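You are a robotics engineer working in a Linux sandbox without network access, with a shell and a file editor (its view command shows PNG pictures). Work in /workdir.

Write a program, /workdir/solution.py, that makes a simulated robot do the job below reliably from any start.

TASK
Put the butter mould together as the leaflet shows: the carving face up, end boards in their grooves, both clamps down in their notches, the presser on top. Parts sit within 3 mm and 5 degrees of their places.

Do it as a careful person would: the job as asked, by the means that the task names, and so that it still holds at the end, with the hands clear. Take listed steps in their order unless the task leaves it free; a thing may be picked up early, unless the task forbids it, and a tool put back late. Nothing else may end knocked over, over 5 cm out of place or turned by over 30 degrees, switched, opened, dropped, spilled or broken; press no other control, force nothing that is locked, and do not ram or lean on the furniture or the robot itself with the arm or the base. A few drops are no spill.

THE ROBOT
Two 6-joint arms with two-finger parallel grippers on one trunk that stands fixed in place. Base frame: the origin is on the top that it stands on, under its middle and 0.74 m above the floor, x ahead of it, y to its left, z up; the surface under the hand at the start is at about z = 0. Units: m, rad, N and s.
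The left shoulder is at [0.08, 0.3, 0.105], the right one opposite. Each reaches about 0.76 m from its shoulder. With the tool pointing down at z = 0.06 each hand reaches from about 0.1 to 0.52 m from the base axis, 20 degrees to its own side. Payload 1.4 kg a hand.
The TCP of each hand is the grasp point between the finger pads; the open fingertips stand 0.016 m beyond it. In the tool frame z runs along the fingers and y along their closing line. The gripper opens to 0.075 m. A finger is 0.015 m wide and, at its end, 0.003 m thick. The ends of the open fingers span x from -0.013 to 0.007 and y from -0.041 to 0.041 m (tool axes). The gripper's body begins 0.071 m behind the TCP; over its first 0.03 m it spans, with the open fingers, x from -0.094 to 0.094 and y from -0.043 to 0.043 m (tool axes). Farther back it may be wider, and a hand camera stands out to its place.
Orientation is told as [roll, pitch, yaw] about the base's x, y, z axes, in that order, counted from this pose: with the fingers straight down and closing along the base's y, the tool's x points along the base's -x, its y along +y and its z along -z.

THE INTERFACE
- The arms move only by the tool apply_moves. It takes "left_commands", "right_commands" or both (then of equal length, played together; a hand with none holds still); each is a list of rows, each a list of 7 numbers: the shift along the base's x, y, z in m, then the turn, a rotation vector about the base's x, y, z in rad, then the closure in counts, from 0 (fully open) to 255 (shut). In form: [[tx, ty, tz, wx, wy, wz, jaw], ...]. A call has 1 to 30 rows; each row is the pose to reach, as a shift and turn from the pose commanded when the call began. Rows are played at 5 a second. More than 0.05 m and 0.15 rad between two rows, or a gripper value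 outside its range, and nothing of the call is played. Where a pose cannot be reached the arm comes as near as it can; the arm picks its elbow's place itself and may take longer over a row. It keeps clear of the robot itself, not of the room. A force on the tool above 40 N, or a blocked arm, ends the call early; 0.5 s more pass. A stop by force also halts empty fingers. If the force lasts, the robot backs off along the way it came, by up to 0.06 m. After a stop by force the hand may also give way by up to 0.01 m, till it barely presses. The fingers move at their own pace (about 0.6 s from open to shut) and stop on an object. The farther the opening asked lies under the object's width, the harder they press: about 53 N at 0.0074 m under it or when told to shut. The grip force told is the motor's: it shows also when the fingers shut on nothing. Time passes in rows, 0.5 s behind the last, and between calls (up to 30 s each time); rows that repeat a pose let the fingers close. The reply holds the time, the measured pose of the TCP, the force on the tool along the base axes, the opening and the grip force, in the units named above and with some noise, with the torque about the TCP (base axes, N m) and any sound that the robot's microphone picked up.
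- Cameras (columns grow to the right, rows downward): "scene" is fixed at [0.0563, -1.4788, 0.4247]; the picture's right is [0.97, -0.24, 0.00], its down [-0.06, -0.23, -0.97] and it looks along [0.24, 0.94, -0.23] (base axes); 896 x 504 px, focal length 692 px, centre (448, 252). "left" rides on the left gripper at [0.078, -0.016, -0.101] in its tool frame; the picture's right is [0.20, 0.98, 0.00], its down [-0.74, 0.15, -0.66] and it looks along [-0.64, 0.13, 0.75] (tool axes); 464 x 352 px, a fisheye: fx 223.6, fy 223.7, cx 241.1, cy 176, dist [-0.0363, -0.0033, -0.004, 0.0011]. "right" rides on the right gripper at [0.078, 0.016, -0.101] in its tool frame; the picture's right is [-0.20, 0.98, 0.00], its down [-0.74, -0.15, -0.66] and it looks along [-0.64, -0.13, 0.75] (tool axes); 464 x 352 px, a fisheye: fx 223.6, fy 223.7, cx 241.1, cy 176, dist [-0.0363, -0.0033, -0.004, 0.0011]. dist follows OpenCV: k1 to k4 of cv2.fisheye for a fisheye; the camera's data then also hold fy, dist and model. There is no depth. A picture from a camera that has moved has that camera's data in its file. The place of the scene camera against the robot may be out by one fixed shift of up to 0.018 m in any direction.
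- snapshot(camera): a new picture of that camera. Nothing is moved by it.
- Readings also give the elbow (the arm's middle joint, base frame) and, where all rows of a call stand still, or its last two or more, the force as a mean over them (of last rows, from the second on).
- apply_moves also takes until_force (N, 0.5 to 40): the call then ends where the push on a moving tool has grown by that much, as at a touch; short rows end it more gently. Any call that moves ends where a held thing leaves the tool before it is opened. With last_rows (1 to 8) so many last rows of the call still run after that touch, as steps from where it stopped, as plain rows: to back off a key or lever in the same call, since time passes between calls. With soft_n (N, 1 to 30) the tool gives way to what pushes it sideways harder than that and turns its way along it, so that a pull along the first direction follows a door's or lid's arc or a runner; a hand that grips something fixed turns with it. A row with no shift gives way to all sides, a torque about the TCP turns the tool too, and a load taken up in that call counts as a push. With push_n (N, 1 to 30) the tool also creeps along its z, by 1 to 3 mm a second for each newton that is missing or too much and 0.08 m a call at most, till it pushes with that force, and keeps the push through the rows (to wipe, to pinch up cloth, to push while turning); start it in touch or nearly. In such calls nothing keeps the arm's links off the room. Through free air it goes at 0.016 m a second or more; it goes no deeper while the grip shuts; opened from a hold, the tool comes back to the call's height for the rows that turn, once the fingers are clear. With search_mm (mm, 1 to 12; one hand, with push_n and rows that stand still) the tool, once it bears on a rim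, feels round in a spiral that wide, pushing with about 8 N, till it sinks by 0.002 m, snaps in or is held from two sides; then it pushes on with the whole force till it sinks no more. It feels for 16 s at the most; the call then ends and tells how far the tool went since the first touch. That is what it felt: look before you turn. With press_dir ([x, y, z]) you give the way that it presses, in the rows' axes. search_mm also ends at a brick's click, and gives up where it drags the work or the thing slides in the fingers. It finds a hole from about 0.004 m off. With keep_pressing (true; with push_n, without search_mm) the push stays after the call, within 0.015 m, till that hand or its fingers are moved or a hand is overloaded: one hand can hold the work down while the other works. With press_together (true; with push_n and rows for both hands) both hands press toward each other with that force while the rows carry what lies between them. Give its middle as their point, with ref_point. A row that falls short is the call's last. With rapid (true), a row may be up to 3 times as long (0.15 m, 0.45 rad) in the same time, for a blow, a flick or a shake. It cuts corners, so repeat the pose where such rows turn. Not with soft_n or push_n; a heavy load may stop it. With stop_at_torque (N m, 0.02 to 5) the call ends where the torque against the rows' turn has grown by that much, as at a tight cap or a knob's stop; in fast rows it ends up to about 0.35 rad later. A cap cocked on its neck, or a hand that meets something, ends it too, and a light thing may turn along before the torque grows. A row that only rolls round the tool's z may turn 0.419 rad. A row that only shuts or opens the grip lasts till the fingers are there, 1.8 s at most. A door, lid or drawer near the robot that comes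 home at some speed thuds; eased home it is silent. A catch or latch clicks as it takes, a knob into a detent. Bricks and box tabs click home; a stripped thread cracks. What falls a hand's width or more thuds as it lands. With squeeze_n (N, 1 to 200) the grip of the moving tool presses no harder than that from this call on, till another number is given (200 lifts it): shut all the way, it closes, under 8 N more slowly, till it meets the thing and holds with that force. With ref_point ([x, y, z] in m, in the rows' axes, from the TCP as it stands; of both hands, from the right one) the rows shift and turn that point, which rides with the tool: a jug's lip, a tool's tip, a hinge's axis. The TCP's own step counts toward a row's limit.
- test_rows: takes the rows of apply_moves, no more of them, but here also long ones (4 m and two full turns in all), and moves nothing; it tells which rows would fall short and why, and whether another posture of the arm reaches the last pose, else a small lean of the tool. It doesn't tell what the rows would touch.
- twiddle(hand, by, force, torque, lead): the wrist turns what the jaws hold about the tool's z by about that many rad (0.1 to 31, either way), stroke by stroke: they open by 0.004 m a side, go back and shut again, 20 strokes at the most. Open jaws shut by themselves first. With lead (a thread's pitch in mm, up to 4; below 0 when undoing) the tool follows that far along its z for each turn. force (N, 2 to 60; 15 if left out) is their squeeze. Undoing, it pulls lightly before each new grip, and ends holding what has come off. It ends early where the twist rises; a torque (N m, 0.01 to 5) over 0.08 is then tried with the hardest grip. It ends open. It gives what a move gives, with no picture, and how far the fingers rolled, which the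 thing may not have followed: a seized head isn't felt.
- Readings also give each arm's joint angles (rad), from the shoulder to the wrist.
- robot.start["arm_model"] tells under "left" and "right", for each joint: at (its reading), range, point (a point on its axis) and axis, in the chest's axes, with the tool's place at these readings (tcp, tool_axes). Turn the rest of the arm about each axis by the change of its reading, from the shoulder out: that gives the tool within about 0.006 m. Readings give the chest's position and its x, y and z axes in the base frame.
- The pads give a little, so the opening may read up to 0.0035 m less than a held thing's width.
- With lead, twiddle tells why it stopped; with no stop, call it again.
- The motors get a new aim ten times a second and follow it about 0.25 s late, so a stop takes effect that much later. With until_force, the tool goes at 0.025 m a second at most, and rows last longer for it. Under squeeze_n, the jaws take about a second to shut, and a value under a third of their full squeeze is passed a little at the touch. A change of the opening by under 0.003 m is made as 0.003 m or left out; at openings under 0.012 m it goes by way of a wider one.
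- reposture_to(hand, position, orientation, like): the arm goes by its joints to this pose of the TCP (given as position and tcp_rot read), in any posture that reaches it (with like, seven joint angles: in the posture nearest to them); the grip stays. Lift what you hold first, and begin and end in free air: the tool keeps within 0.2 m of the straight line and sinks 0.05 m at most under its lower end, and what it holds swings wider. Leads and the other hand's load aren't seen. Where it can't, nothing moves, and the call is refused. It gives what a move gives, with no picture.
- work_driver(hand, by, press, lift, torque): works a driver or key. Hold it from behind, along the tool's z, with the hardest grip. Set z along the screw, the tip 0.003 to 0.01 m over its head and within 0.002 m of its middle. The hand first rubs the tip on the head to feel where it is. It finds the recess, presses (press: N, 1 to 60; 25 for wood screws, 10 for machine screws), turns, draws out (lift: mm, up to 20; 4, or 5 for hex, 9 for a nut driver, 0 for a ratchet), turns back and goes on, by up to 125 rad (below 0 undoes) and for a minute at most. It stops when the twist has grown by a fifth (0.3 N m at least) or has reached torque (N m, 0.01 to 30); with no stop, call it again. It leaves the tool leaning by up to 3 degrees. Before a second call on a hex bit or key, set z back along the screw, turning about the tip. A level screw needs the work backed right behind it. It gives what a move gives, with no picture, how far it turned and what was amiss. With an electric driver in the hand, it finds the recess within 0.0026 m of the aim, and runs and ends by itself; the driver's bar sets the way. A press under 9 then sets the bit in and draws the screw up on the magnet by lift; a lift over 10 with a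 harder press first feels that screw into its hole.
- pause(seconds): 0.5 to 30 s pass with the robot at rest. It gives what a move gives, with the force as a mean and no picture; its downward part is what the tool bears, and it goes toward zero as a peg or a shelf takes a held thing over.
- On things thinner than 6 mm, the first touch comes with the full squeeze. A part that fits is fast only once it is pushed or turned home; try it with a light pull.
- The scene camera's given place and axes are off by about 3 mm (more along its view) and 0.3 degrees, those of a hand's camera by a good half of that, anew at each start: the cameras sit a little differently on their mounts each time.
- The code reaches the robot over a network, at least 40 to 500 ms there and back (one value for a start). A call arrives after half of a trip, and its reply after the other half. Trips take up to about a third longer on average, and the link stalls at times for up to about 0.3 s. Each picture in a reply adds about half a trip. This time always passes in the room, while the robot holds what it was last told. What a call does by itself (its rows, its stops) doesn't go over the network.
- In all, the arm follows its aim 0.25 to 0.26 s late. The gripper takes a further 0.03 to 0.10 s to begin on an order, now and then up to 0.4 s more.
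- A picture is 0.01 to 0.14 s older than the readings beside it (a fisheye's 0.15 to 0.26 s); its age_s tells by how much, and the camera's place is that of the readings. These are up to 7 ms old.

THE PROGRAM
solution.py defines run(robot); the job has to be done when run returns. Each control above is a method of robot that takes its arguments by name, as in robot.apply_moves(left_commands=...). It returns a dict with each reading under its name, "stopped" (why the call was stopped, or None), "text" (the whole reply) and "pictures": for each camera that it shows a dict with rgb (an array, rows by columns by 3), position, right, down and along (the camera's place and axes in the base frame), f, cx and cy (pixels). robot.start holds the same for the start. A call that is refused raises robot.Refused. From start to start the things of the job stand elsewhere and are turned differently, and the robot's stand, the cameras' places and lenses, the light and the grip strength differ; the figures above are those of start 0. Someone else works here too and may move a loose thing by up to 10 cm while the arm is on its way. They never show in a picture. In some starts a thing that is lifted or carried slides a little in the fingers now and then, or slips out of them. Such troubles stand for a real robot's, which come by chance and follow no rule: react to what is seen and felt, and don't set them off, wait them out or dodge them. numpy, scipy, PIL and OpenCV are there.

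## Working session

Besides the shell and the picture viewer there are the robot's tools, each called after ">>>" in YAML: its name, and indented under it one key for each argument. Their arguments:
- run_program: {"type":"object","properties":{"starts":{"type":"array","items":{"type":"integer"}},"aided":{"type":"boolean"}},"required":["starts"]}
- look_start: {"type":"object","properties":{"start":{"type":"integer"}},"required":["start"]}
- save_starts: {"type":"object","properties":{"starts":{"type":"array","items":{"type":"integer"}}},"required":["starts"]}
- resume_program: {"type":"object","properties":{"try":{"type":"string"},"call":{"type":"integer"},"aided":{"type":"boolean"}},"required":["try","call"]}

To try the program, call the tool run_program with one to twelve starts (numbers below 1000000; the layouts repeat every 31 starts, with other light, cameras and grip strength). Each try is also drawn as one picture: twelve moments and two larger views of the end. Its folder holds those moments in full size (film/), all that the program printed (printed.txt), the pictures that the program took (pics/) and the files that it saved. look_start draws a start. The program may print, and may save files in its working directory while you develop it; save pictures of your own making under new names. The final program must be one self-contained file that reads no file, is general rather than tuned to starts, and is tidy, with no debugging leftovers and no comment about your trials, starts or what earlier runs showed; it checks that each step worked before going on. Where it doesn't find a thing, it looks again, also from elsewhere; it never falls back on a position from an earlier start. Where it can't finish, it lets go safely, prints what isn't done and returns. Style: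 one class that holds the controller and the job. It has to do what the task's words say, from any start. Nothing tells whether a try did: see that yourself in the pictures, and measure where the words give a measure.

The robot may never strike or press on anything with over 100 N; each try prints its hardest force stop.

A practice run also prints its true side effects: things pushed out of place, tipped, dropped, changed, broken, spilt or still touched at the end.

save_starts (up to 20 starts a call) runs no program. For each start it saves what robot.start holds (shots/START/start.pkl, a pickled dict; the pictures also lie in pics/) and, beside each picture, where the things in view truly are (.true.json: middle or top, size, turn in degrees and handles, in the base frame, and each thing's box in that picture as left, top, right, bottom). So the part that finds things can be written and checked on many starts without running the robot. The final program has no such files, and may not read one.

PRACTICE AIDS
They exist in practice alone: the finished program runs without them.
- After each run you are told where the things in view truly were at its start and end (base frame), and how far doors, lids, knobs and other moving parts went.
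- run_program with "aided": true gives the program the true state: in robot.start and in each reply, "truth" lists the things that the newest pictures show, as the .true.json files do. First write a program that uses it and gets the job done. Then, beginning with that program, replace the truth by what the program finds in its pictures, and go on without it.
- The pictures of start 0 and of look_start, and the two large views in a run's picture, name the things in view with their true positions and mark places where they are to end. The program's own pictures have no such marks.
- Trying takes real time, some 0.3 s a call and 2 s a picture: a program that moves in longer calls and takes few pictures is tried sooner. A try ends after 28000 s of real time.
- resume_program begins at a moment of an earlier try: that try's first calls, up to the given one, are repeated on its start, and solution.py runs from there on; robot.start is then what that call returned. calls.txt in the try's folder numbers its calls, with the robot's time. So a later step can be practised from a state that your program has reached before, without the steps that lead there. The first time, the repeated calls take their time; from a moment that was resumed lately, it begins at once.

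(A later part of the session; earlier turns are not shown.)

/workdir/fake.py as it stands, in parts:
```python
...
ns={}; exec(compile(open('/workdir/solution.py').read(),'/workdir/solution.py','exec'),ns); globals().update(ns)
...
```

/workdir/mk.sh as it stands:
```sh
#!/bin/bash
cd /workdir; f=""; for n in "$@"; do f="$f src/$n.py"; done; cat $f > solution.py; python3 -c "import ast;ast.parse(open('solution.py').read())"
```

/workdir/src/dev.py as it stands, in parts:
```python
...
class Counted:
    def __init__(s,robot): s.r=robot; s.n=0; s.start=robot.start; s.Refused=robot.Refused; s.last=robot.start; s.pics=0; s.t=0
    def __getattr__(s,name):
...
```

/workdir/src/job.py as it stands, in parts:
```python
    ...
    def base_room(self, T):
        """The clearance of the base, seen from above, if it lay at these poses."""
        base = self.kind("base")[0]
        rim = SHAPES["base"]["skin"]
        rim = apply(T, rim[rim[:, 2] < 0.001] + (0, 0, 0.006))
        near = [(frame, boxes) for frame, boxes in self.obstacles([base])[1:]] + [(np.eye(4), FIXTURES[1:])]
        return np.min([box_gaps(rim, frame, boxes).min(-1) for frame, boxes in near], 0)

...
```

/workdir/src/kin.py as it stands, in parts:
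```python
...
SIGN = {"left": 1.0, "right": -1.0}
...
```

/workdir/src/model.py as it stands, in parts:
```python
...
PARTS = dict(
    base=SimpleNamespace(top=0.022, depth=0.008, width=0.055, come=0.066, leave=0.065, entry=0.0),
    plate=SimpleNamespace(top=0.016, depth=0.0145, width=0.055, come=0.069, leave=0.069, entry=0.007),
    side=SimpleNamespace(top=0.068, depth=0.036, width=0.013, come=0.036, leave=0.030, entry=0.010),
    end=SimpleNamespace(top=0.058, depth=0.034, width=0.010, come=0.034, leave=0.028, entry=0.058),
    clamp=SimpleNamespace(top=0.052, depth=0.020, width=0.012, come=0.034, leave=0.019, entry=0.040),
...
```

View /workdir/v/a.png

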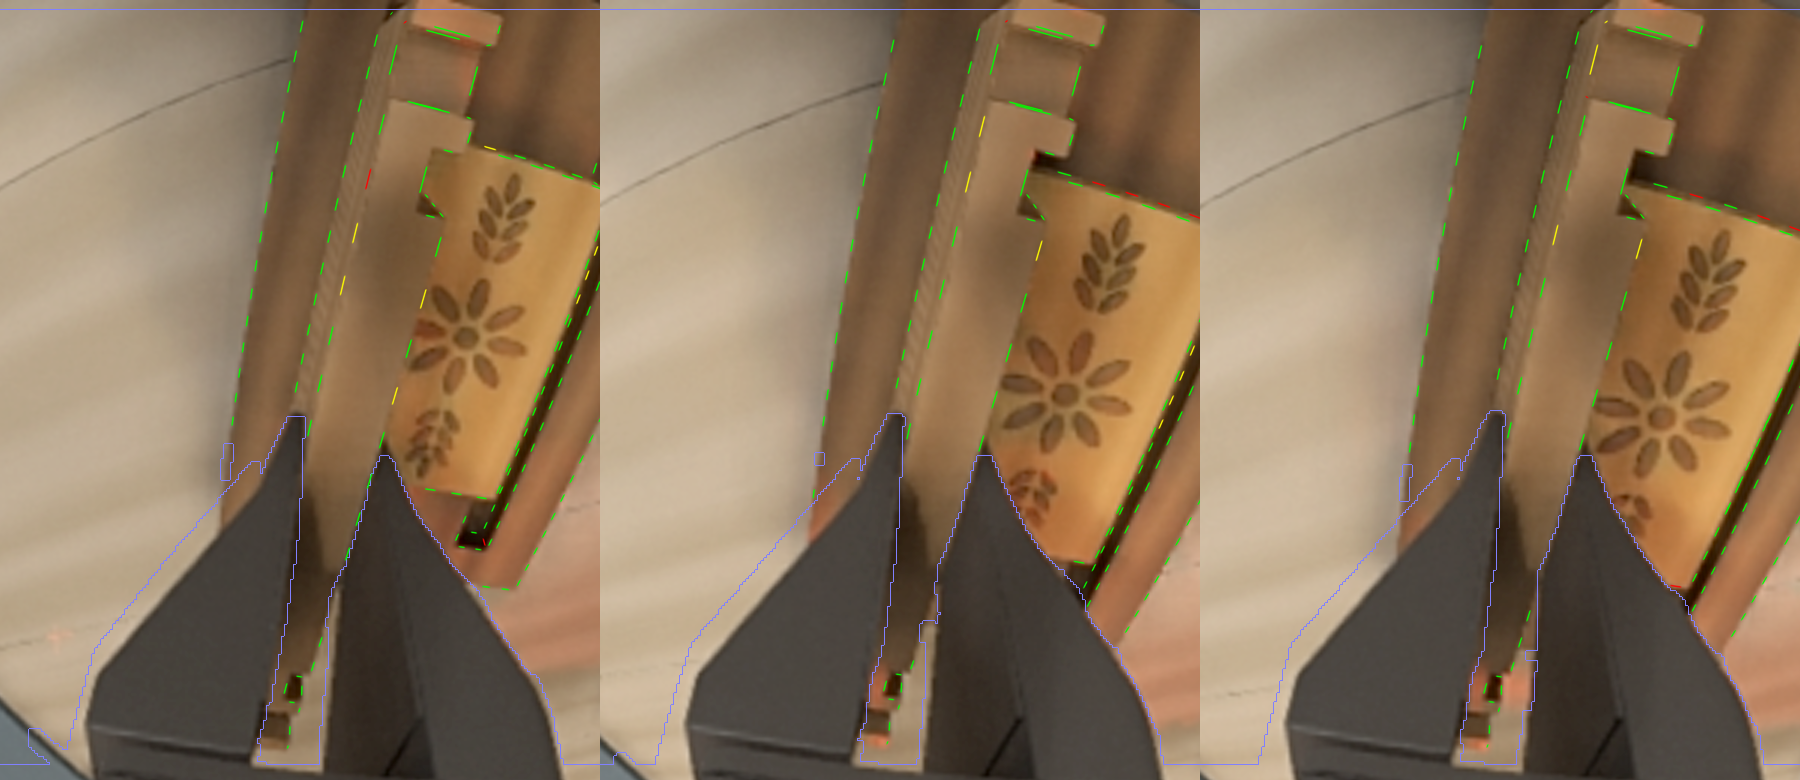

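>>> run_program:
  starts: [1,2,3,5,6,7]
  aided: true

```text
start 1: the program ran to its end; ended at 27 s after 14 calls; force stops 0; side effects: none; picture: runs/009_start1/film.png
truly, at the start (base frame, m): butter mould base middle [0.32, -0.152, 0.014], turned 64.0 degrees; grooved mould side middle [0.302, 0.223, 0.042], turned 79.0 degrees; mould end board middle [0.46, 0.251, 0.037], turned -101.0 degrees; mould clamp middle [0.28, -0.369, 0.034], turned -90.0 degrees; grooved mould side middle [0.371, 0.209, 0.042], turned 79.0 degrees; mould end board middle [0.438, 0.137, 0.037], turned -101.0 degrees; mould clamp middle [0.28, -0.501, 0.034], turned -90.0 degrees; carved print plate middle [0.341, -0.356, 0.016], turned 95.0 degrees; butter presser middle [0.382, -0.511, 0.038], turned -179.0 degrees; mould side board middle [0.395, 0.205, 0.009], turned -101.0 degrees; mould presser board middle [0.38, -0.435, 0.008], turned -90.0 degrees; butter mould leaflet middle [0.627, -0.51, 0.133], turned -90.0 degrees; small blue t-shirt middle [0.325, -0.695, 0.035], its own corners (two of the hem, then the upper outer ends) [[0.258, -0.695, 0.002], [0.313, -0.692, 0.002], [0.359, -0.79, 0.001], [0.271, -0.618, 0.001]], the middle of its top edge [0.43, -0.707, 0.004], 21% lying open
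truly, at the end (base frame, m): butter mould base middle [0.32, -0.152, 0.014], turned 64.0 degrees; grooved mould side middle [0.302, 0.223, 0.042], turned 79.0 degrees; mould end board middle [0.46, 0.251, 0.037], turned -101.0 degrees; mould clamp middle [0.28, -0.369, 0.034], turned -90.0 degrees; grooved mould side middle [0.371, 0.209, 0.042], turned 79.0 degrees; mould end board middle [0.438, 0.137, 0.037], turned -101.0 degrees; mould clamp middle [0.28, -0.501, 0.034], turned -90.0 degrees; carved print plate middle [0.341, -0.356, 0.016], turned 95.0 degrees; butter presser middle [0.382, -0.511, 0.038], turned -179.0 degrees; mould side board middle [0.395, 0.205, 0.009], turned -101.0 degrees; mould presser board middle [0.38, -0.435, 0.008], turned -90.0 degrees
ValueError: zero-size array to reduction operation minimum which has no identity

start 2: the program ran to its end; ended at 25 s after 14 calls; force stops 0; side effects: none; picture: runs/009_start2/film.png
truly, at the start (base frame, m): butter mould base middle [0.271, -0.089, 0.014], turned -21.0 degrees; grooved mould side middle [0.273, 0.238, 0.042], turned 116.0 degrees; mould end board middle [0.383, 0.355, 0.037], turned -64.0 degrees; mould clamp middle [0.23, -0.369, 0.034], turned -90.0 degrees; grooved mould side middle [0.336, 0.268, 0.042], turned 116.0 degrees; mould end board middle [0.433, 0.25, 0.037], turned -64.0 degrees; mould clamp middle [0.23, -0.501, 0.034], turned -90.0 degrees; carved print plate middle [0.305, -0.435, 0.016], turned -90.0 degrees; butter presser middle [0.408, -0.435, 0.038], turned -90.0 degrees; mould side board middle [0.358, 0.279, 0.009], turned -64.0 degrees; mould presser board middle [0.33, -0.435, 0.008], turned -90.0 degrees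; small blue t-shirt middle [0.275, -0.695, 0.035], its own corners (two of the hem, then the upper outer ends) [[0.208, -0.695, 0.002], [0.263, -0.692, 0.002], [0.309, -0.79, 0.001], [0.221, -0.618, 0.001]], the middle of its top edge [0.38, -0.707, 0.004], 21% lying open; butter mould leaflet middle [0.577, -0.51, 0.133], turned -90.0 degrees
truly, at the end (base frame, m): butter mould base middle [0.271, -0.089, 0.014], turned -21.0 degrees; grooved mould side middle [0.273, 0.238, 0.042], turned 116.0 degrees; mould end board middle [0.383, 0.355, 0.037], turned -64.0 degrees; mould clamp middle [0.23, -0.369, 0.034], turned -90.0 degrees; grooved mould side middle [0.336, 0.268, 0.042], turned 116.0 degrees; mould end board middle [0.433, 0.25, 0.037], turned -64.0 degrees; mould clamp middle [0.23, -0.501, 0.034], turned -90.0 degrees; carved print plate middle [0.305, -0.435, 0.016], turned -90.0 degrees; butter presser middle [0.408, -0.435, 0.038], turned -90.0 degrees; mould side board middle [0.358, 0.279, 0.009], turned -64.0 degrees; mould presser board middle [0.33, -0.435, 0.008], turned -90.0 degrees
ValueError: zero-size array to reduction operation minimum which has no identity

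start 3: the program ran to its end; ended at 30 s after 15 calls; force stops 0; side effects: none; picture: runs/009_start3/film.png
truly, at the start (base frame, m): butter mould base middle [0.304, -0.128, 0.014], turned -131.0 degrees; grooved mould side middle [0.254, 0.242, 0.042], turned 95.0 degrees; mould end board middle [0.399, 0.313, 0.037], turned -85.0 degrees; mould clamp middle [0.23, -0.419, 0.034], turned -90.0 degrees; grooved mould side middle [0.324, 0.248, 0.042], turned 95.0 degrees; mould end board middle [0.409, 0.197, 0.037], turned -85.0 degrees; mould clamp middle [0.23, -0.551, 0.034], turned -90.0 degrees; carved print plate middle [0.306, -0.534, 0.016], turned 110.0 degrees; butter presser middle [0.394, -0.336, 0.036], turned 7.0 degrees; mould side board middle [0.349, 0.25, 0.009], turned -85.0 degrees; mould presser board middle [0.33, -0.485, 0.008], turned -90.0 degrees; butter mould leaflet middle [0.577, -0.56, 0.133], turned -90.0 degrees
truly, at the end (base frame, m): butter mould base middle [0.304, -0.128, 0.014], turned -131.0 degrees; grooved mould side middle [0.254, 0.242, 0.042], turned 95.0 degrees; mould end board middle [0.399, 0.313, 0.037], turned -85.0 degrees; mould clamp middle [0.23, -0.419, 0.034], turned -90.0 degrees; grooved mould side middle [0.324, 0.248, 0.042], turned 95.0 degrees; mould end board middle [0.409, 0.197, 0.037], turned -85.0 degrees; mould clamp middle [0.23, -0.551, 0.034], turned -90.0 degrees; carved print plate middle [0.306, -0.534, 0.016], turned 110.0 degrees; butter presser middle [0.394, -0.336, 0.036], turned 7.0 degrees; mould side board middle [0.349, 0.25, 0.009], turned -85.0 degrees; mould presser board middle [0.33, -0.485, 0.008], turned -90.0 degrees
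ValueError: zero-size array to reduction operation minimum which has no identity

start 5: the program ran to its end; ended at 29 s after 15 calls; force stops 0; side effects: none; picture: runs/009_start5/film.png
truly, at the start (base frame, m): butter mould base middle [0.253, -0.099, 0.014], turned 156.0 degrees; grooved mould side middle [0.277, 0.216, 0.042], turned 111.0 degrees; mould end board middle [0.396, 0.324, 0.037], turned -69.0 degrees; mould clamp middle [0.23, -0.319, 0.034], turned -90.0 degrees; grooved mould side middle [0.342, 0.241, 0.042], turned 111.0 degrees; mould end board middle [0.438, 0.216, 0.037], turned -69.0 degrees; mould clamp middle [0.23, -0.451, 0.034], turned -90.0 degrees; carved print plate middle [0.302, -0.429, 0.016], turned -111.0 degrees; butter presser middle [0.408, -0.385, 0.038], turned -90.0 degrees; mould side board middle [0.366, 0.25, 0.009], turned -69.0 degrees; mould presser board middle [0.33, -0.385, 0.008], turned -90.0 degrees; butter mould leaflet middle [0.577, -0.46, 0.133], turned -90.0 degrees; small blue t-shirt middle [0.275, -0.645, 0.035], its own corners (two of the hem, then the upper outer ends) [[0.208, -0.645, 0.002], [0.263, -0.642, 0.002], [0.309, -0.74, 0.001], [0.221, -0.568, 0.001]], the middle of its top edge [0.38, -0.657, 0.004], 21% lying open
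truly, at the end (base frame, m): butter mould base middle [0.253, -0.099, 0.014], turned 156.0 degrees; grooved mould side middle [0.277, 0.216, 0.042], turned 111.0 degrees; mould end board middle [0.396, 0.324, 0.037], turned -69.0 degrees; mould clamp middle [0.23, -0.319, 0.034], turned -90.0 degrees; grooved mould side middle [0.342, 0.241, 0.042], turned 111.0 degrees; mould end board middle [0.438, 0.216, 0.037], turned -69.0 degrees; mould clamp middle [0.23, -0.451, 0.034], turned -90.0 degrees; carved print plate middle [0.302, -0.429, 0.016], turned -111.0 degrees; butter presser middle [0.423, -0.337, 0.038], turned -90.0 degrees; mould side board middle [0.366, 0.25, 0.009], turned -69.0 degrees; mould presser board middle [0.33, -0.385, 0.008], turned -90.0 degrees; butter mould leaflet middle [0.577, -0.46, 0.133], turned -90.0 degrees
ValueError: zero-size array to reduction operation minimum which has no identity

start 6: the program ran to its end; ended at 26 s after 14 calls; force stops 0; side effects: none; picture: runs/009_start6/film.png
truly, at the start (base frame, m): butter mould base middle [0.186, -0.106, 0.014], turned 130.0 degrees; grooved mould side middle [0.202, 0.247, 0.042], turned 98.0 degrees; mould end board middle [0.343, 0.324, 0.037], turned -82.0 degrees; mould clamp middle [0.18, -0.369, 0.034], turned -90.0 degrees; grooved mould side middle [0.271, 0.256, 0.042], turned 98.0 degrees; mould end board middle [0.358, 0.209, 0.037], turned -82.0 degrees; mould clamp middle [0.18, -0.501, 0.034], turned -90.0 degrees; carved print plate middle [0.316, -0.318, 0.016], turned 170.0 degrees; butter presser middle [0.308, -0.511, 0.038], turned 2.0 degrees; mould side board middle [0.296, 0.26, 0.009], turned -82.0 degrees;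 mould presser board middle [0.28, -0.435, 0.008], turned -90.0 degrees; butter mould leaflet middle [0.535, -0.525, 0.133], turned -90.0 degrees; linen napkin middle [0.831, -0.212, 0.14], its own corners [[0.673, -0.367, 0.141], [0.975, -0.369, 0.14], [0.983, -0.066, 0.142], [0.681, -0.063, 0.14]], 100% lying open; small blue t-shirt middle [0.225, -0.695, 0.035], its own corners (two of the hem, then the upper outer ends) [[0.158, -0.695, 0.002], [0.213, -0.692, 0.002], [0.259, -0.79, 0.001], [0.171, -0.618, 0.001]], the middle of its top edge [0.33, -0.707, 0.004], 21% lying open
truly, at the end (base frame, m): butter mould base middle [0.186, -0.106, 0.014], turned 130.0 degrees; grooved mould side middle [0.202, 0.247, 0.042], turned 98.0 degrees; mould end board middle [0.343, 0.324, 0.037], turned -82.0 degrees; mould clamp middle [0.18, -0.369, 0.034], turned -90.0 degrees; grooved mould side middle [0.271, 0.256, 0.042], turned 98.0 degrees; mould end board middle [0.358, 0.209, 0.037], turned -82.0 degrees; mould clamp middle [0.18, -0.501, 0.034], turned -90.0 degrees; carved print plate middle [0.316, -0.318, 0.016], turned 170.0 degrees; butter presser middle [0.308, -0.511, 0.038], turned 2.0 degrees; mould side board middle [0.296, 0.26, 0.009], turned -82.0 degrees; mould presser board middle [0.28, -0.435, 0.008], turned -90.0 degrees; butter mould leaflet middle [0.535, -0.525, 0.133], turned -90.0 degrees
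ValueError: zero-size array to reduction operation minimum which has no identity

start 7: the program ran to its end; ended at 27 s after 14 calls; force stops 0; side effects: none; picture: runs/009_start7/film.png
truly, at the start (base frame, m): butter mould base middle [0.248, -0.098, 0.014], turned 159.0 degrees; grooved mould side middle [0.227, 0.224, 0.042], turned 102.0 degrees; mould end board middle [0.362, 0.312, 0.037], turned -78.0 degrees; mould clamp middle [0.18, -0.419, 0.034], turned -90.0 degrees; grooved mould side middle [0.296, 0.239, 0.042], turned 102.0 degrees; mould end board middle [0.386, 0.199, 0.037], turned -78.0 degrees; mould clamp middle [0.18, -0.551, 0.034], turned -90.0 degrees; carved print plate middle [0.313, -0.344, 0.015], turned 73.0 degrees; butter presser middle [0.358, -0.485, 0.038], turned -90.0 degrees; mould side board middle [0.32, 0.244, 0.009], turned -78.0 degrees; mould presser board middle [0.28, -0.485, 0.008], turned -90.0 degrees; butter mould leaflet middle [0.534, -0.551, 0.133], turned -90.0 degrees; linen napkin middle [0.831, -0.262, 0.14], its own corners [[0.673, -0.417, 0.141], [0.975, -0.419, 0.14], [0.983, -0.116, 0.142], [0.681, -0.113, 0.14]], 100% lying open
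truly, at the end (base frame, m): butter mould base middle [0.248, -0.098, 0.014], turned 159.0 degrees; grooved mould side middle [0.227, 0.224, 0.042], turned 102.0 degrees; mould end board middle [0.362, 0.312, 0.037], turned -78.0 degrees; mould clamp middle [0.18, -0.419, 0.034], turned -90.0 degrees; grooved mould side middle [0.296, 0.239, 0.042], turned 102.0 degrees; mould end board middle [0.386, 0.199, 0.037], turned -78.0 degrees; mould clamp middle [0.18, -0.551, 0.034], turned -90.0 degrees; carved print plate middle [0.313, -0.344, 0.015], turned 73.0 degrees; butter presser middle [0.358, -0.485, 0.038], turned -90.0 degrees; mould side board middle [0.32, 0.244, 0.009], turned -78.0 degrees; mould presser board middle [0.28, -0.485, 0.008], turned -90.0 degrees
ValueError: zero-size array to reduction operation minimum which has no identity
```

```bash
cd /workdir && sed -i 's/rim = apply(T, rim\[rim\[:, 2\] < 0.001\] + (0, 0, 0.006))/rim = apply(T, rim[rim[:, 2] < 0.003] + (0, 0, 0.004))/' src/job.py && ./mk.sh kin model vis ctl job dev exp5 && cat fake.py && time python3 fake.py 1 | tail -30
```

```text
# offline smoke test: ideal arms, stale pictures
import sys,pickle,json
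ns={}; exec(compile(open('/workdir/solution.py').read(),'/workdir/solution.py','exec'),ns); globals().update(ns)
class R:
    Refused=type('Refused',(Exception,),{})
    def __init__(s,n):
        s.start=pickle.load(open(f'/workdir/shots/{n}/start.pkl','rb')); s.start['truth']=json.load(open(f'/workdir/shots/{n}/pics/000_scene.true.json'))['things']
        s.T={h:forward(h,read_joints(s.start,h))[-1] for h in SIGN}; s.w={h:.075 for h in SIGN}; s.t=0
    def reply(s):
        r=dict(stopped=None,text='',t=s.t)
        for h,T in s.T.items():
            q=joints(h,T);g=SIGN[h];j=(q-(0,0,0,0,np.pi/2*(1-g),0))*(-g,1,1,1,g,-g)
            r.update({h+'_position':T[:3,3],h+'_tcp_rot':Rotation.from_matrix((T@TOOL_DOWN)[:3,:3]).as_euler('xyz'),h+'_width':s.w[h],h+'_joint angles':np.insert(j,2,0),h+'_force':[0,0,0]})
        return r
    def reposture_to(s,hand,position,orientation):
        s.T[hand]=pose(position,Rotation.from_euler('xyz',orientation).as_rotvec())@TOOL_DOWN; return s.reply()
    def apply_moves(s,**kw):
        for h in SIGN:
            rows=kw.get(h+'_commands')
            if rows:
                rows=np.array(rows);d=np.diff(np.r_[np.zeros((1,7)),rows],axis=0)
                assert len(rows)<=30 and norm(d[:,:3]).max()<=.05 and norm(d[:,3:6]).max()<=.15,(d,)
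                p=s.T[h][:3,3]+rows[-1,:3];s.T[h]=pose(turn=rows[-1,3:6])@s.T[h];s.T[h][:3,3]=p;s.w[h]=.075*(1-rows[-1,6]/255);s.t+=len(rows)*.2+.5
        return s.reply()
    def snapshot(s,camera):
        p=dict(s.start['pictures'][camera]);p['rgb']=p['rgb']*0+100;return dict(pictures={camera:p})
import os;os.makedirs('/tmp/fk',exist_ok=True);os.chdir('/tmp/fk')
ns['run'](R(int(sys.argv[1])));print(open('log.txt').read())
TypeError: 'function' object is not iterableTraceback (most recent call last):
  File "/workdir/fake.py", line 28, in <module>
    ns['run'](R(int(sys.argv[1])));print(open('log.txt').read())
    ~~~~~~~~~^^^^^^^^^^^^^^^^^^^^^
  File "/workdir/solution.py", line 1162, in run
    s.finish()
    ~~~~~~~~^^
  File "/workdir/solution.py", line 1116, in finish
    open('log.txt','w').write('\n'.join(LOG)+'\n'); pickle.dump(s.record,open('record.pkl','wb')); pickle.dump(s.views[:4],open('survey.pkl','wb'))
                                                    ~~~~~~~~~~~^^^^^^^^^^^^^^^^^^^^^^^^^^^^^^^^^^
AttributeError: Can't get local object 'Counted.__getattr__.<locals>.call'

real	0m2.699s
user	0m2.777s
sys	0m0.279s
```

```bash
cd /workdir && sed -i 's/s.pics=0; s.t=0$/s.pics=0; s.t=0; s.truth=None/' src/dev.py && sed -i "s/return dict(pictures={camera:p})/return dict(pictures={camera:p},truth=s.start['truth'])/" fake.py && ./mk.sh kin model vis ctl job dev exp5 && ls -l --time-style=full-iso runs/009_start*/log.txt && time python3 fake.py 1 | cut -c1-200 | tail -30; cat runs/009_start1/log.txt | cut -c1-220
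```

```text
-rw-r--r-- 1 agent agent 1520 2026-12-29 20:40:28.844527326 +0000 runs/009_start1/log.txt
-rw-r--r-- 1 agent agent 1567 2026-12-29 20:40:08.691461041 +0000 runs/009_start2/log.txt
-rw-r--r-- 1 agent agent 1505 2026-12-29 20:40:33.131034792 +0000 runs/009_start3/log.txt
-rw-r--r-- 1 agent agent 1574 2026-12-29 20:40:16.185619191 +0000 runs/009_start5/log.txt
-rw-r--r-- 1 agent agent 1528 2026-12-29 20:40:12.961609825 +0000 runs/009_start6/log.txt
-rw-r--r-- 1 agent agent 1435 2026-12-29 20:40:12.863657265 +0000 runs/009_start7/log.txt
  look 0 pic 2 call 7 left rack:0.00/38 side:0.00/53 end:0.00/18 side:0.00/60 end:0.00/9 u 0.0 d [ 0.  0.  0. -0.  0.  0.]
  look 1 pic 3 call 12 right tray:0.00/40 clamp:0.00/15 clamp:0.00/8 plate:0.00/19 presser:0.00/31 u 0.0 d [ 0. -0.  0.  0.  0.  0.]
  look 2 pic 3 call 12 right base:0.00/24 u 0.0 d [ 0. -0.  0.  0.  0.  0.]
  look 3 pic 4 call 14 right base:0.00/90 u 0.0 d [ 0.  0.  0. -0.  0.  0.]
  look 4 pic 4 call 14 right tray:0.00/13 plate:0.00/10 u 0.0 d [ 0. -0.  0.  0.  0. -0.]
base to [ 0.23  0.    0.    0.    0.   -0.52] with right worth 0.25 @ 14
  look 5 pic 5 call 18 right base:0.00/128 u 0.0 d [-0.  0. -0. -0. -0. -0.]
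TROUBLE the base is not where it was
  look 6 pic 6 call 22 right  
   truly {'name': 'butter mould base', 'centre': [0.32, -0.152, 0.014], 'size': [0.22, 0.124, 0.028], 'yaw': 64.0, 'tilt': 0, 'foot_top_z': [0.0, 0.028], 'box': [430, 268, 552, 327]}
  look 7 pic 6 call 22 right base:0.00/117 u 0.0 d [ 0.  0.  0. -0.  0. -0.]
base to [ 0.23  0.    0.    0.    0.   -0.52] with right worth 0.25 @ 22
  look 8 pic 7 call 26 right base:0.00/128 u 0.0 d [-0.  0. -0. -0. -0. -0.]
n run
    s.recover('right' if M['base'].T[1,3]<0.05 else 'left',M['base'],e); s.bring_base()
                                                                         ~~~~~~~~~~~~^^
  File "/workdir/solution.py", line 957, in bring_base
    self.take(hand, base, grip, PARTS["base"].come)
    ~~~~~~~~~^^^^^^^^^^^^^^^^^^^^^^^^^^^^^^^^^^^^^^
  File "/workdir/solution.py", line 894, in take
    self.look(hand, thing)
    ~~~~~~~~~^^^^^^^^^^^^^
  File "/workdir/solution.py", line 886, in look
    raise RuntimeError(f"the {thing.kind} is not where it was")
RuntimeError: the base is not where it was

calls 26 pics 7 t 36.900000000000006 cpu 4
left foot [0. 0. 0. 0. 0. 0.] off [0. 0. 0. 0. 0. 0.] sag [0. 0. 0. 0.] mount [0. 0. 0. 0. 0. 0.]
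right foot [0. 0. 0. 0. 0. 0.] off [0. 0. 0. 0. 0. 0.] sag [0. 0. 0. 0.] mount [0. 0. 0. 0. 0. 0.]

  look 0 pic 2 call 7 left rack:0.99/36 side:0.98/53 end:0.95/19 side:0.97/61 end:0.95/11 u 1.4 d [-4.76 -7.11  5.6  -0.71  3.31 -0.29]
  look 1 pic 3 call 12 right tray:0.97/38 clamp:1.00/15 clamp:0.99/10 plate:0.94/25 presser:1.00/33 u 0.4 d [-0.85 -2.33  4.31 -0.72 -0.87 -0.77]
  look 2 pic 3 call 12 right base:0.94/25 u 0.2 d [-0.32  0.1  -0.27  0.11  0.12 -0.52]
  look 3 pic 4 call 14 right base:0.99/111 u 1.0 d [ 0.53 -2.73  1.19 -1.3   1.14  0.24]
  look 4 pic 4 call 14 right tray:0.76/13 plate:0.92/10 u 0.3 d [-0.49  0.27 -0.07 -0.06  0.08  0.08]
.bring_base()
         ~~~~~~~~~~~~^^
  File "solution.py", line 935, in bring_base
    here = self.base_room(base.T)
  File "solution.py", line 880, in base_room
    return np.min([box_gaps(rim, frame, boxes).min(-1) for frame, boxes in near], 0)
                   ~~~~~~~~~~~~~~~~~~~~~~~~~~~~~~~^^^^
    return umr_minimum(a, axis, None, out, keepdims, initial, where)
ValueError: zero-size array to reduction operation minimum which has no identity

calls 14 pics 4 t 26.4 cpu 3
left foot [ 0.    0.    2.67 -0.05  0.17  0.  ] off [ 0.    0.85  0.53  1.06  0.35 -0.55] sag [ 0.12  1.29  0.28 -0.06] mount [-0.02  0.   -0.06 -0.01  0.01  0.  ]
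right foot [ 0.    0.    1.64  0.07 -0.53  0.  ] off [ 0.   -0.3   0.42  0.69 -1.2  -1.06] sag [ 2.52  1.06 -0.14  0.08] mount [-0.06  0.09 -0.03 -0.02 -0.   -0.02]
real	0m3.499s
user	0m3.609s
sys	0m0.261s
```

```bash
cd /workdir && python3 - <<'E'
s=open('fake.py').read()
s=s.replace("import os;os.makedirs","""ns['ButterMould'].measure=lambda s,v,t: True
_take=ns['ButterMould'].take
def take(s,hand,thing,grip,*a,**k):
    s.robot.r.obj[hand]=PARTS[thing.kind].width-.0005; return _take(s,hand,thing,grip,*a,**k)
ns['ButterMould'].take=take
import os;os.makedirs""").replace("s.t=0\n","s.t=0; s.obj={h:0 for h in SIGN}\n",1).replace("s.w[h]=.075*(1-rows[-1,6]/255)","s.w[h]=max(s.obj[h],.075*(1-rows[-1,6]/255)) if rows[-1,6]==255 else .075*(1-rows[-1,6]/255)")
open('fake.py','w').write(s)
E
for n in 1 2 4; do python3 fake.py $n | grep -v "^  " | cut -c1-150 | head -30; done
```

```text
base to [ 0.23  0.    0.    0.    0.   -0.52] with right worth 0.25 @ 14
== plate right worth 0.23 grip [0.   0.   0.02 0.   0.   0.  ] @ 24
seated plate [ 0. -0.  0.  0.  0. -0.] @ 41
== side left worth 0.25 grip [0.   0.   0.05 0.   0.   0.  ] @ 41
seated side [ 0. -0.  0.  0.  0. -0.] @ 59
== side left worth 0.25 grip [0.   0.   0.05 0.   0.   3.14] @ 59
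seated side [ 0.  0.  0.  0.  0. -0.] @ 75
== end left worth 0.17 grip [ 0.   -0.    0.04  0.14 -0.    3.14] @ 75
seated end [0. 0. 0. 0. 0. 0.] @ 93
== end left worth 0.21 grip [-0.    0.    0.04 -0.41  0.    3.11] @ 93
seated end [0. 0. 0. 0. 0. 0.] @ 110
== clamp right worth 0.22 grip [-0.    0.    0.05  0.   -0.17  0.  ] @ 110
seated clamp [-0.  0.  0.  0.  0.  0.] @ 127
== clamp right worth 0.22 grip [-0.    0.    0.05  0.   -0.17  0.  ] @ 127
seated clamp [-0. -0.  0.  0.  0.  0.] @ 144
== presser right worth 0.22 grip [-0.   -0.    0.05  0.14 -0.14  1.57] @ 144
seated presser [ 0. -0.  0.  0.  0. -0.] @ 161
calls 162 pics 38 t 315.2 cpu 12
left foot [0. 0. 0. 0. 0. 0.] off [0. 0. 0. 0. 0. 0.] sag [0. 0. 0. 0.] mount [0. 0. 0. 0. 0. 0.]
right foot [0. 0. 0. 0. 0. 0.] off [0. 0. 0. 0. 0. 0.] sag [0. 0. 0. 0.] mount [0. 0. 0. 0. 0. 0.]

base to [ 0.21 -0.02  0.    0.    0.    0.26] with right worth 0.25 @ 14
== plate right worth 0.23 grip [0.   0.   0.02 0.   0.   0.  ] @ 23
seated plate [0. 0. 0. 0. 0. 0.] @ 40
== side left worth 0.25 grip [0.   0.   0.05 0.   0.   3.14] @ 40
seated side [0. 0. 0. 0. 0. 0.] @ 59
== side left worth 0.25 grip [0.   0.   0.05 0.   0.   3.14] @ 59
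seated side [0. 0. 0. 0. 0. 0.] @ 76
== end left worth 0.22 grip [-0.    0.    0.04  0.   -0.17  0.  ] @ 76
seated end [0. 0. 0. 0. 0. 0.] @ 91
== end left worth 0.22 grip [-0.    0.    0.04  0.   -0.17  0.  ] @ 91
seated end [0. 0. 0. 0. 0. 0.] @ 106
== clamp right worth 0.20 grip [-0.01  0.    0.05  0.   -0.35  0.  ] @ 106
seated clamp [-0.  0.  0.  0.  0.  0.] @ 125
== clamp right worth 0.22 grip [-0.    0.    0.05  0.   -0.17  0.  ] @ 125
seated clamp [0. 0. 0. 0. 0. 0.] @ 144
== presser right worth 0.22 grip [-0.   -0.    0.05  0.05 -0.17  0.52] @ 144
seated presser [0. 0. 0. 0. 0. 0.] @ 161
calls 162 pics 38 t 311.8 cpu 12
left foot [0. 0. 0. 0. 0. 0.] off [0. 0. 0. 0. 0. 0.] sag [0. 0. 0. 0.] mount [0. 0. 0. 0. 0. 0.]
right foot [0. 0. 0. 0. 0. 0.] off [0. 0. 0. 0. 0. 0.] sag [0. 0. 0. 0.] mount [0. 0. 0. 0. 0. 0.]

base to [0.19 0.08 0.   0.   0.   0.26] with left worth 0.25 @ 17
== plate right worth 0.23 grip [0.   0.   0.02 0.   0.   3.14] @ 28
seated plate [ 0.  0.  0.  0.  0. -0.] @ 44
== side left worth 0.24 grip [-0.    0.    0.05  0.   -0.09  0.  ] @ 44
seated side [ 0.  0.  0.  0.  0. -0.] @ 63
== side left worth 0.22 grip [-0.    0.    0.05  0.   -0.17  0.  ] @ 63
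seated side [0. 0. 0. 0. 0. 0.] @ 81
== end left worth 0.18 grip [ 0.01 -0.    0.04  0.68 -0.    3.07] @ 81
seated end [0. 0. 0. 0. 0. 0.] @ 97
== end left worth 0.16 grip [ 0.01 -0.    0.04  0.94 -0.    3.  ] @ 97
seated end [0. 0. 0. 0. 0. 0.] @ 114
== clamp right worth 0.21 grip [ 0.   -0.    0.05  0.41 -0.    3.11] @ 114
seated clamp [0. 0. 0. 0. 0. 0.] @ 132
== clamp left worth 0.22 grip [-0.    0.    0.05  0.   -0.17  0.  ] @ 132
seated clamp [0. 0. 0. 0. 0. 0.] @ 150
== presser right worth 0.20 grip [-0.   -0.    0.05  0.21 -0.21  1.56] @ 150
seated presser [0. 0. 0. 0. 0. 0.] @ 168
calls 170 pics 38 t 349.40000000000015 cpu 12
left foot [0. 0. 0. 0. 0. 0.] off [0. 0. 0. 0. 0. 0.] sag [0. 0. 0. 0.] mount [0. 0. 0. 0. 0. 0.]
right foot [0. 0. 0. 0. 0. 0.] off [0. 0. 0. 0. 0. 0.] sag [0. 0. 0. 0.] mount [0. 0. 0. 0. 0. 0.]
```

>>> run_program:
  starts: [1,2,3,5,6,7]
  aided: true

```text
start 1: the program ran to its end; ended at 148 s after 61 calls; force stops 0; side effects: bm side0 is still touched; picture: runs/010_start1/film.png
truly, at the start (base frame, m): butter mould base middle [0.32, -0.152, 0.014], turned 64.0 degrees; grooved mould side middle [0.302, 0.223, 0.042], turned 79.0 degrees; mould end board middle [0.46, 0.251, 0.037], turned -101.0 degrees; mould clamp middle [0.28, -0.369, 0.034], turned -90.0 degrees; grooved mould side middle [0.371, 0.209, 0.042], turned 79.0 degrees; mould end board middle [0.438, 0.137, 0.037], turned -101.0 degrees; mould clamp middle [0.28, -0.501, 0.034], turned -90.0 degrees; carved print plate middle [0.341, -0.356, 0.016], turned 95.0 degrees; butter presser middle [0.382, -0.511, 0.038], turned -179.0 degrees; mould side board middle [0.395, 0.205, 0.009], turned -101.0 degrees; mould presser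 board middle [0.38, -0.435, 0.008], turned -90.0 degrees; butter mould leaflet middle [0.627, -0.51, 0.133], turned -90.0 degrees; small blue t-shirt middle [0.325, -0.695, 0.035], its own corners (two of the hem, then the upper outer ends) [[0.258, -0.695, 0.002], [0.313, -0.692, 0.002], [0.359, -0.79, 0.001], [0.271, -0.618, 0.001]], the middle of its top edge [0.43, -0.707, 0.004], 21% lying open
truly, at the end (base frame, m): butter mould base middle [0.201, -0.041, 0.014], turned 1.0 degrees; grooved mould side middle [0.197, -0.076, 0.051], turned 1.0 degrees; mould end board middle [0.46, 0.251, 0.037], turned -101.0 degrees; mould clamp middle [0.28, -0.369, 0.034], turned -90.0 degrees; grooved mould side middle [0.371, 0.209, 0.042], turned 79.0 degrees; mould end board middle [0.438, 0.137, 0.037], turned -101.0 degrees; mould clamp middle [0.28, -0.501, 0.034], turned -90.0 degrees; carved print plate middle [0.202, -0.041, 0.03], turned -179.0 degrees; butter presser middle [0.382, -0.511, 0.038], turned -179.0 degrees; mould presser board middle [0.38, -0.435, 0.008], turned -90.0 degrees; small blue t-shirt middle [0.325, -0.695, 0.035], its own corners (two of the hem, then the upper outer ends) [[0.258, -0.695, 0.002], [0.313, -0.692, 0.002], [0.359, -0.79, 0.001], [0.271, -0.618, 0.001]], the middle of its top edge [0.43, -0.707, 0.004], 21% lying open; mould side board middle [0.395, 0.205, 0.009], turned -101.0 degrees; butter mould leaflet middle [0.627, -0.51, 0.133], turned -90.0 degrees
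RuntimeError: the side does not go home

start 2: the program ran to its end; ended at 353 s after 152 calls; force stops 0; side effects: bm clamp1 is still touched; picture: runs/010_start2/film.png
truly, at the start (base frame, m): butter mould base middle [0.271, -0.089, 0.014], turned -21.0 degrees; grooved mould side middle [0.273, 0.238, 0.042], turned 116.0 degrees; mould end board middle [0.383, 0.355, 0.037], turned -64.0 degrees; mould clamp middle [0.23, -0.369, 0.034], turned -90.0 degrees; grooved mould side middle [0.336, 0.268, 0.042], turned 116.0 degrees; mould end board middle [0.433, 0.25, 0.037], turned -64.0 degrees; mould clamp middle [0.23, -0.501, 0.034], turned -90.0 degrees; carved print plate middle [0.305, -0.435, 0.016], turned -90.0 degrees; butter presser middle [0.408, -0.435, 0.038], turned -90.0 degrees; mould side board middle [0.358, 0.279, 0.009], turned -64.0 degrees; mould presser board middle [0.33, -0.435, 0.008], turned -90.0 degrees; small blue t-shirt middle [0.275, -0.695, 0.035], its own corners (two of the hem, then the upper outer ends) [[0.208, -0.695, 0.002], [0.263, -0.692, 0.002], [0.309, -0.79, 0.001], [0.221, -0.618, 0.001]], the middle of its top edge [0.38, -0.707, 0.004], 21% lying open; butter mould leaflet middle [0.577, -0.51, 0.133], turned -90.0 degrees
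truly, at the end (base frame, m): butter mould base middle [0.21, -0.003, 0.014], turned -1.0 degrees; grooved mould side middle [0.21, -0.038, 0.046], turned -1.0 degrees; mould end board middle [0.27, -0.004, 0.051], turned -91.0 degrees; mould clamp middle [0.289, -0.004, 0.068], turned 89.0 degrees; grooved mould side middle [0.211, 0.032, 0.046], turned 179.0 degrees; mould end board middle [0.15, -0.002, 0.051], turned -91.0 degrees; mould clamp middle [0.133, -0.002, 0.068], turned 89.0 degrees; carved print plate middle [0.21, -0.003, 0.03], turned -1.0 degrees; mould side board middle [0.358, 0.279, 0.009], turned -64.0 degrees
RuntimeError: the clamp does not go home

start 3: the program ran to its end; ended at 344 s after 133 calls; force stops 0; side effects: bm clamp0 is still touched; picture: runs/010_start3/film.png
truly, at the start (base frame, m): butter mould base middle [0.304, -0.128, 0.014], turned -131.0 degrees; grooved mould side middle [0.254, 0.242, 0.042], turned 95.0 degrees; mould end board middle [0.399, 0.313, 0.037], turned -85.0 degrees; mould clamp middle [0.23, -0.419, 0.034], turned -90.0 degrees; grooved mould side middle [0.324, 0.248, 0.042], turned 95.0 degrees; mould end board middle [0.409, 0.197, 0.037], turned -85.0 degrees; mould clamp middle [0.23, -0.551, 0.034], turned -90.0 degrees; carved print plate middle [0.306, -0.534, 0.016], turned 110.0 degrees; butter presser middle [0.394, -0.336, 0.036], turned 7.0 degrees; mould side board middle [0.349, 0.25, 0.009], turned -85.0 degrees; mould presser board middle [0.33, -0.485, 0.008], turned -90.0 degrees; butter mould leaflet middle [0.577, -0.56, 0.133], turned -90.0 degrees
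truly, at the end (base frame, m): butter mould base middle [0.197, -0.023, 0.014], turned 179.0 degrees; grooved mould side middle [0.198, 0.012, 0.046], turned 179.0 degrees; mould end board middle [0.137, -0.022, 0.051], turned -91.0 degrees; mould clamp middle [0.119, -0.021, 0.068], turned 88.0 degrees; grooved mould side middle [0.196, -0.057, 0.046], turned -1.0 degrees; mould end board middle [0.257, -0.024, 0.051], turned -91.0 degrees; carved print plate middle [0.197, -0.023, 0.03], turned 179.0 degrees; butter presser middle [0.433, -0.279, 0.03], turned 5.0 degrees; mould side board middle [0.349, 0.25, 0.009], turned -85.0 degrees
RuntimeError: the clamp does not go home

start 5: the program ran to its end; ended at 361 s after 155 calls; force stops 0; side effects: bm clamp1 is still touched; picture: runs/010_start5/film.png
truly, at the start (base frame, m): butter mould base middle [0.253, -0.099, 0.014], turned 156.0 degrees; grooved mould side middle [0.277, 0.216, 0.042], turned 111.0 degrees; mould end board middle [0.396, 0.324, 0.037], turned -69.0 degrees; mould clamp middle [0.23, -0.319, 0.034], turned -90.0 degrees; grooved mould side middle [0.342, 0.241, 0.042], turned 111.0 degrees; mould end board middle [0.438, 0.216, 0.037], turned -69.0 degrees; mould clamp middle [0.23, -0.451, 0.034], turned -90.0 degrees; carved print plate middle [0.302, -0.429, 0.016], turned -111.0 degrees; butter presser middle [0.408, -0.385, 0.038], turned -90.0 degrees; mould side board middle [0.366, 0.25, 0.009], turned -69.0 degrees; mould presser board middle [0.33, -0.385, 0.008], turned -90.0 degrees; butter mould leaflet middle [0.577, -0.46, 0.133], turned -90.0 degrees; small blue t-shirt middle [0.275, -0.645, 0.035], its own corners (two of the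 hem, then the upper outer ends) [[0.208, -0.645, 0.002], [0.263, -0.642, 0.002], [0.309, -0.74, 0.001], [0.221, -0.568, 0.001]], the middle of its top edge [0.38, -0.657, 0.004], 21% lying open
truly, at the end (base frame, m): butter mould base middle [0.218, -0.042, 0.014], turned -166.0 degrees; grooved mould side middle [0.21, -0.008, 0.046], turned -166.0 degrees; mould end board middle [0.16, -0.056, 0.051], turned -76.0 degrees; mould clamp middle [0.143, -0.061, 0.068], turned -76.0 degrees; grooved mould side middle [0.226, -0.075, 0.046], turned 14.0 degrees; mould end board middle [0.276, -0.028, 0.051], turned -76.0 degrees; mould clamp middle [0.3, -0.021, 0.076], turned 104.0 degrees; carved print plate middle [0.218, -0.042, 0.03], turned 14.0 degrees; butter presser middle [0.405, -0.386, 0.038], turned -90.0 degrees; mould side board middle [0.366, 0.25, 0.009], turned -69.0 degrees; mould presser board middle [0.325, -0.385, 0.008], turned -91.0 degrees
RuntimeError: the clamp does not go home

start 6: the program ran to its end; ended at 440 s after 181 calls; force stops 0; side effects: none; picture: runs/010_start6/film.png
truly, at the start (base frame, m): butter mould base middle [0.186, -0.106, 0.014], turned 130.0 degrees; grooved mould side middle [0.202, 0.247, 0.042], turned 98.0 degrees; mould end board middle [0.343, 0.324, 0.037], turned -82.0 degrees; mould clamp middle [0.18, -0.369, 0.034], turned -90.0 degrees; grooved mould side middle [0.271, 0.256, 0.042], turned 98.0 degrees; mould end board middle [0.358, 0.209, 0.037], turned -82.0 degrees; mould clamp middle [0.18, -0.501, 0.034], turned -90.0 degrees; carved print plate middle [0.316, -0.318, 0.016], turned 170.0 degrees; butter presser middle [0.308, -0.511, 0.038], turned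 2.0 degrees; mould side board middle [0.296, 0.26, 0.009], turned -82.0 degrees; mould presser board middle [0.28, -0.435, 0.008], turned -90.0 degrees; butter mould leaflet middle [0.535, -0.525, 0.133], turned -90.0 degrees; linen napkin middle [0.831, -0.212, 0.14], its own corners [[0.673, -0.367, 0.141], [0.975, -0.369, 0.14], [0.983, -0.066, 0.142], [0.681, -0.063, 0.14]], 100% lying open; small blue t-shirt middle [0.225, -0.695, 0.035], its own corners (two of the hem, then the upper outer ends) [[0.158, -0.695, 0.002], [0.213, -0.692, 0.002], [0.259, -0.79, 0.001], [0.171, -0.618, 0.001]], the middle of its top edge [0.33, -0.707, 0.004], 21% lying open
truly, at the end (base frame, m): butter mould base middle [0.198, -0.023, 0.014], turned 179.0 degrees; grooved mould side middle [0.198, 0.011, 0.046], turned 179.0 degrees; mould end board middle [0.138, -0.023, 0.051], turned -91.0 degrees; mould clamp middle [0.12, -0.022, 0.068], turned 89.0 degrees; grooved mould side middle [0.197, -0.058, 0.046], turned -1.0 degrees; mould end board middle [0.258, -0.024, 0.051], turned -91.0 degrees; mould clamp middle [0.276, -0.025, 0.068], turned 89.0 degrees; carved print plate middle [0.197, -0.023, 0.03], turned 179.0 degrees; butter presser middle [0.199, -0.023, 0.098], turned 179.0 degrees; mould presser board middle [0.28, -0.435, 0.008], turned -90.0 degrees; mould side board middle [0.296, 0.26, 0.009], turned -82.0 degrees; small blue t-shirt middle [0.225, -0.695, 0.035], its own corners (two of the hem, then the upper outer ends) [[0.158, -0.695, 0.002], [0.213, -0.692, 0.002], [0.259, -0.79, 0.001], [0.171, -0.618, 0.001]], the middle of its top edge [0.33, -0.707, 0.004], 21% lying open; butter mould leaflet middle [0.535, -0.525, 0.133], turned -90.0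 degrees

start 7: the program ran to its end; ended at 326 s after 134 calls; force stops 0; side effects: bm clamp0 is still touched; picture: runs/010_start7/film.png
truly, at the start (base frame, m): butter mould base middle [0.248, -0.098, 0.014], turned 159.0 degrees; grooved mould side middle [0.227, 0.224, 0.042], turned 102.0 degrees; mould end board middle [0.362, 0.312, 0.037], turned -78.0 degrees; mould clamp middle [0.18, -0.419, 0.034], turned -90.0 degrees; grooved mould side middle [0.296, 0.239, 0.042], turned 102.0 degrees; mould end board middle [0.386, 0.199, 0.037], turned -78.0 degrees; mould clamp middle [0.18, -0.551, 0.034], turned -90.0 degrees; carved print plate middle [0.313, -0.344, 0.015], turned 73.0 degrees; butter presser middle [0.358, -0.485, 0.038], turned -90.0 degrees; mould side board middle [0.32, 0.244, 0.009], turned -78.0 degrees; mould presser board middle [0.28, -0.485, 0.008], turned -90.0 degrees; butter mould leaflet middle [0.534, -0.551, 0.133], turned -90.0 degrees; linen napkin middle [0.831, -0.262, 0.14], its own corners [[0.673, -0.417, 0.141], [0.975, -0.419, 0.14], [0.983, -0.116, 0.142], [0.681, -0.113, 0.14]], 100% lying open
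truly, at the end (base frame, m): butter mould base middle [0.177, -0.044, 0.014], turned 179.0 degrees; grooved mould side middle [0.179, -0.01, 0.046], turned 179.0 degrees; mould end board middle [0.118, -0.042, 0.051], turned -91.0 degrees; mould clamp middle [0.1, -0.041, 0.068], turned 88.0 degrees; grooved mould side middle [0.177, -0.078, 0.046], turned -1.0 degrees; mould end board middle [0.238, -0.045, 0.051], turned -91.0 degrees; mould clamp middle [0.179, -0.551, 0.034], turned -90.0 degrees; carved print plate middle [0.177, -0.044, 0.03], turned 179.0 degrees; butter presser middle [0.357, -0.485, 0.038], turned -90.0 degrees; mould side board middle [0.32, 0.244, 0.009], turned -78.0 degrees; cruet ring handle middle [0.095, -0.208, -0.307], turned -90.0 degrees
RuntimeError: the clamp does not go home
```

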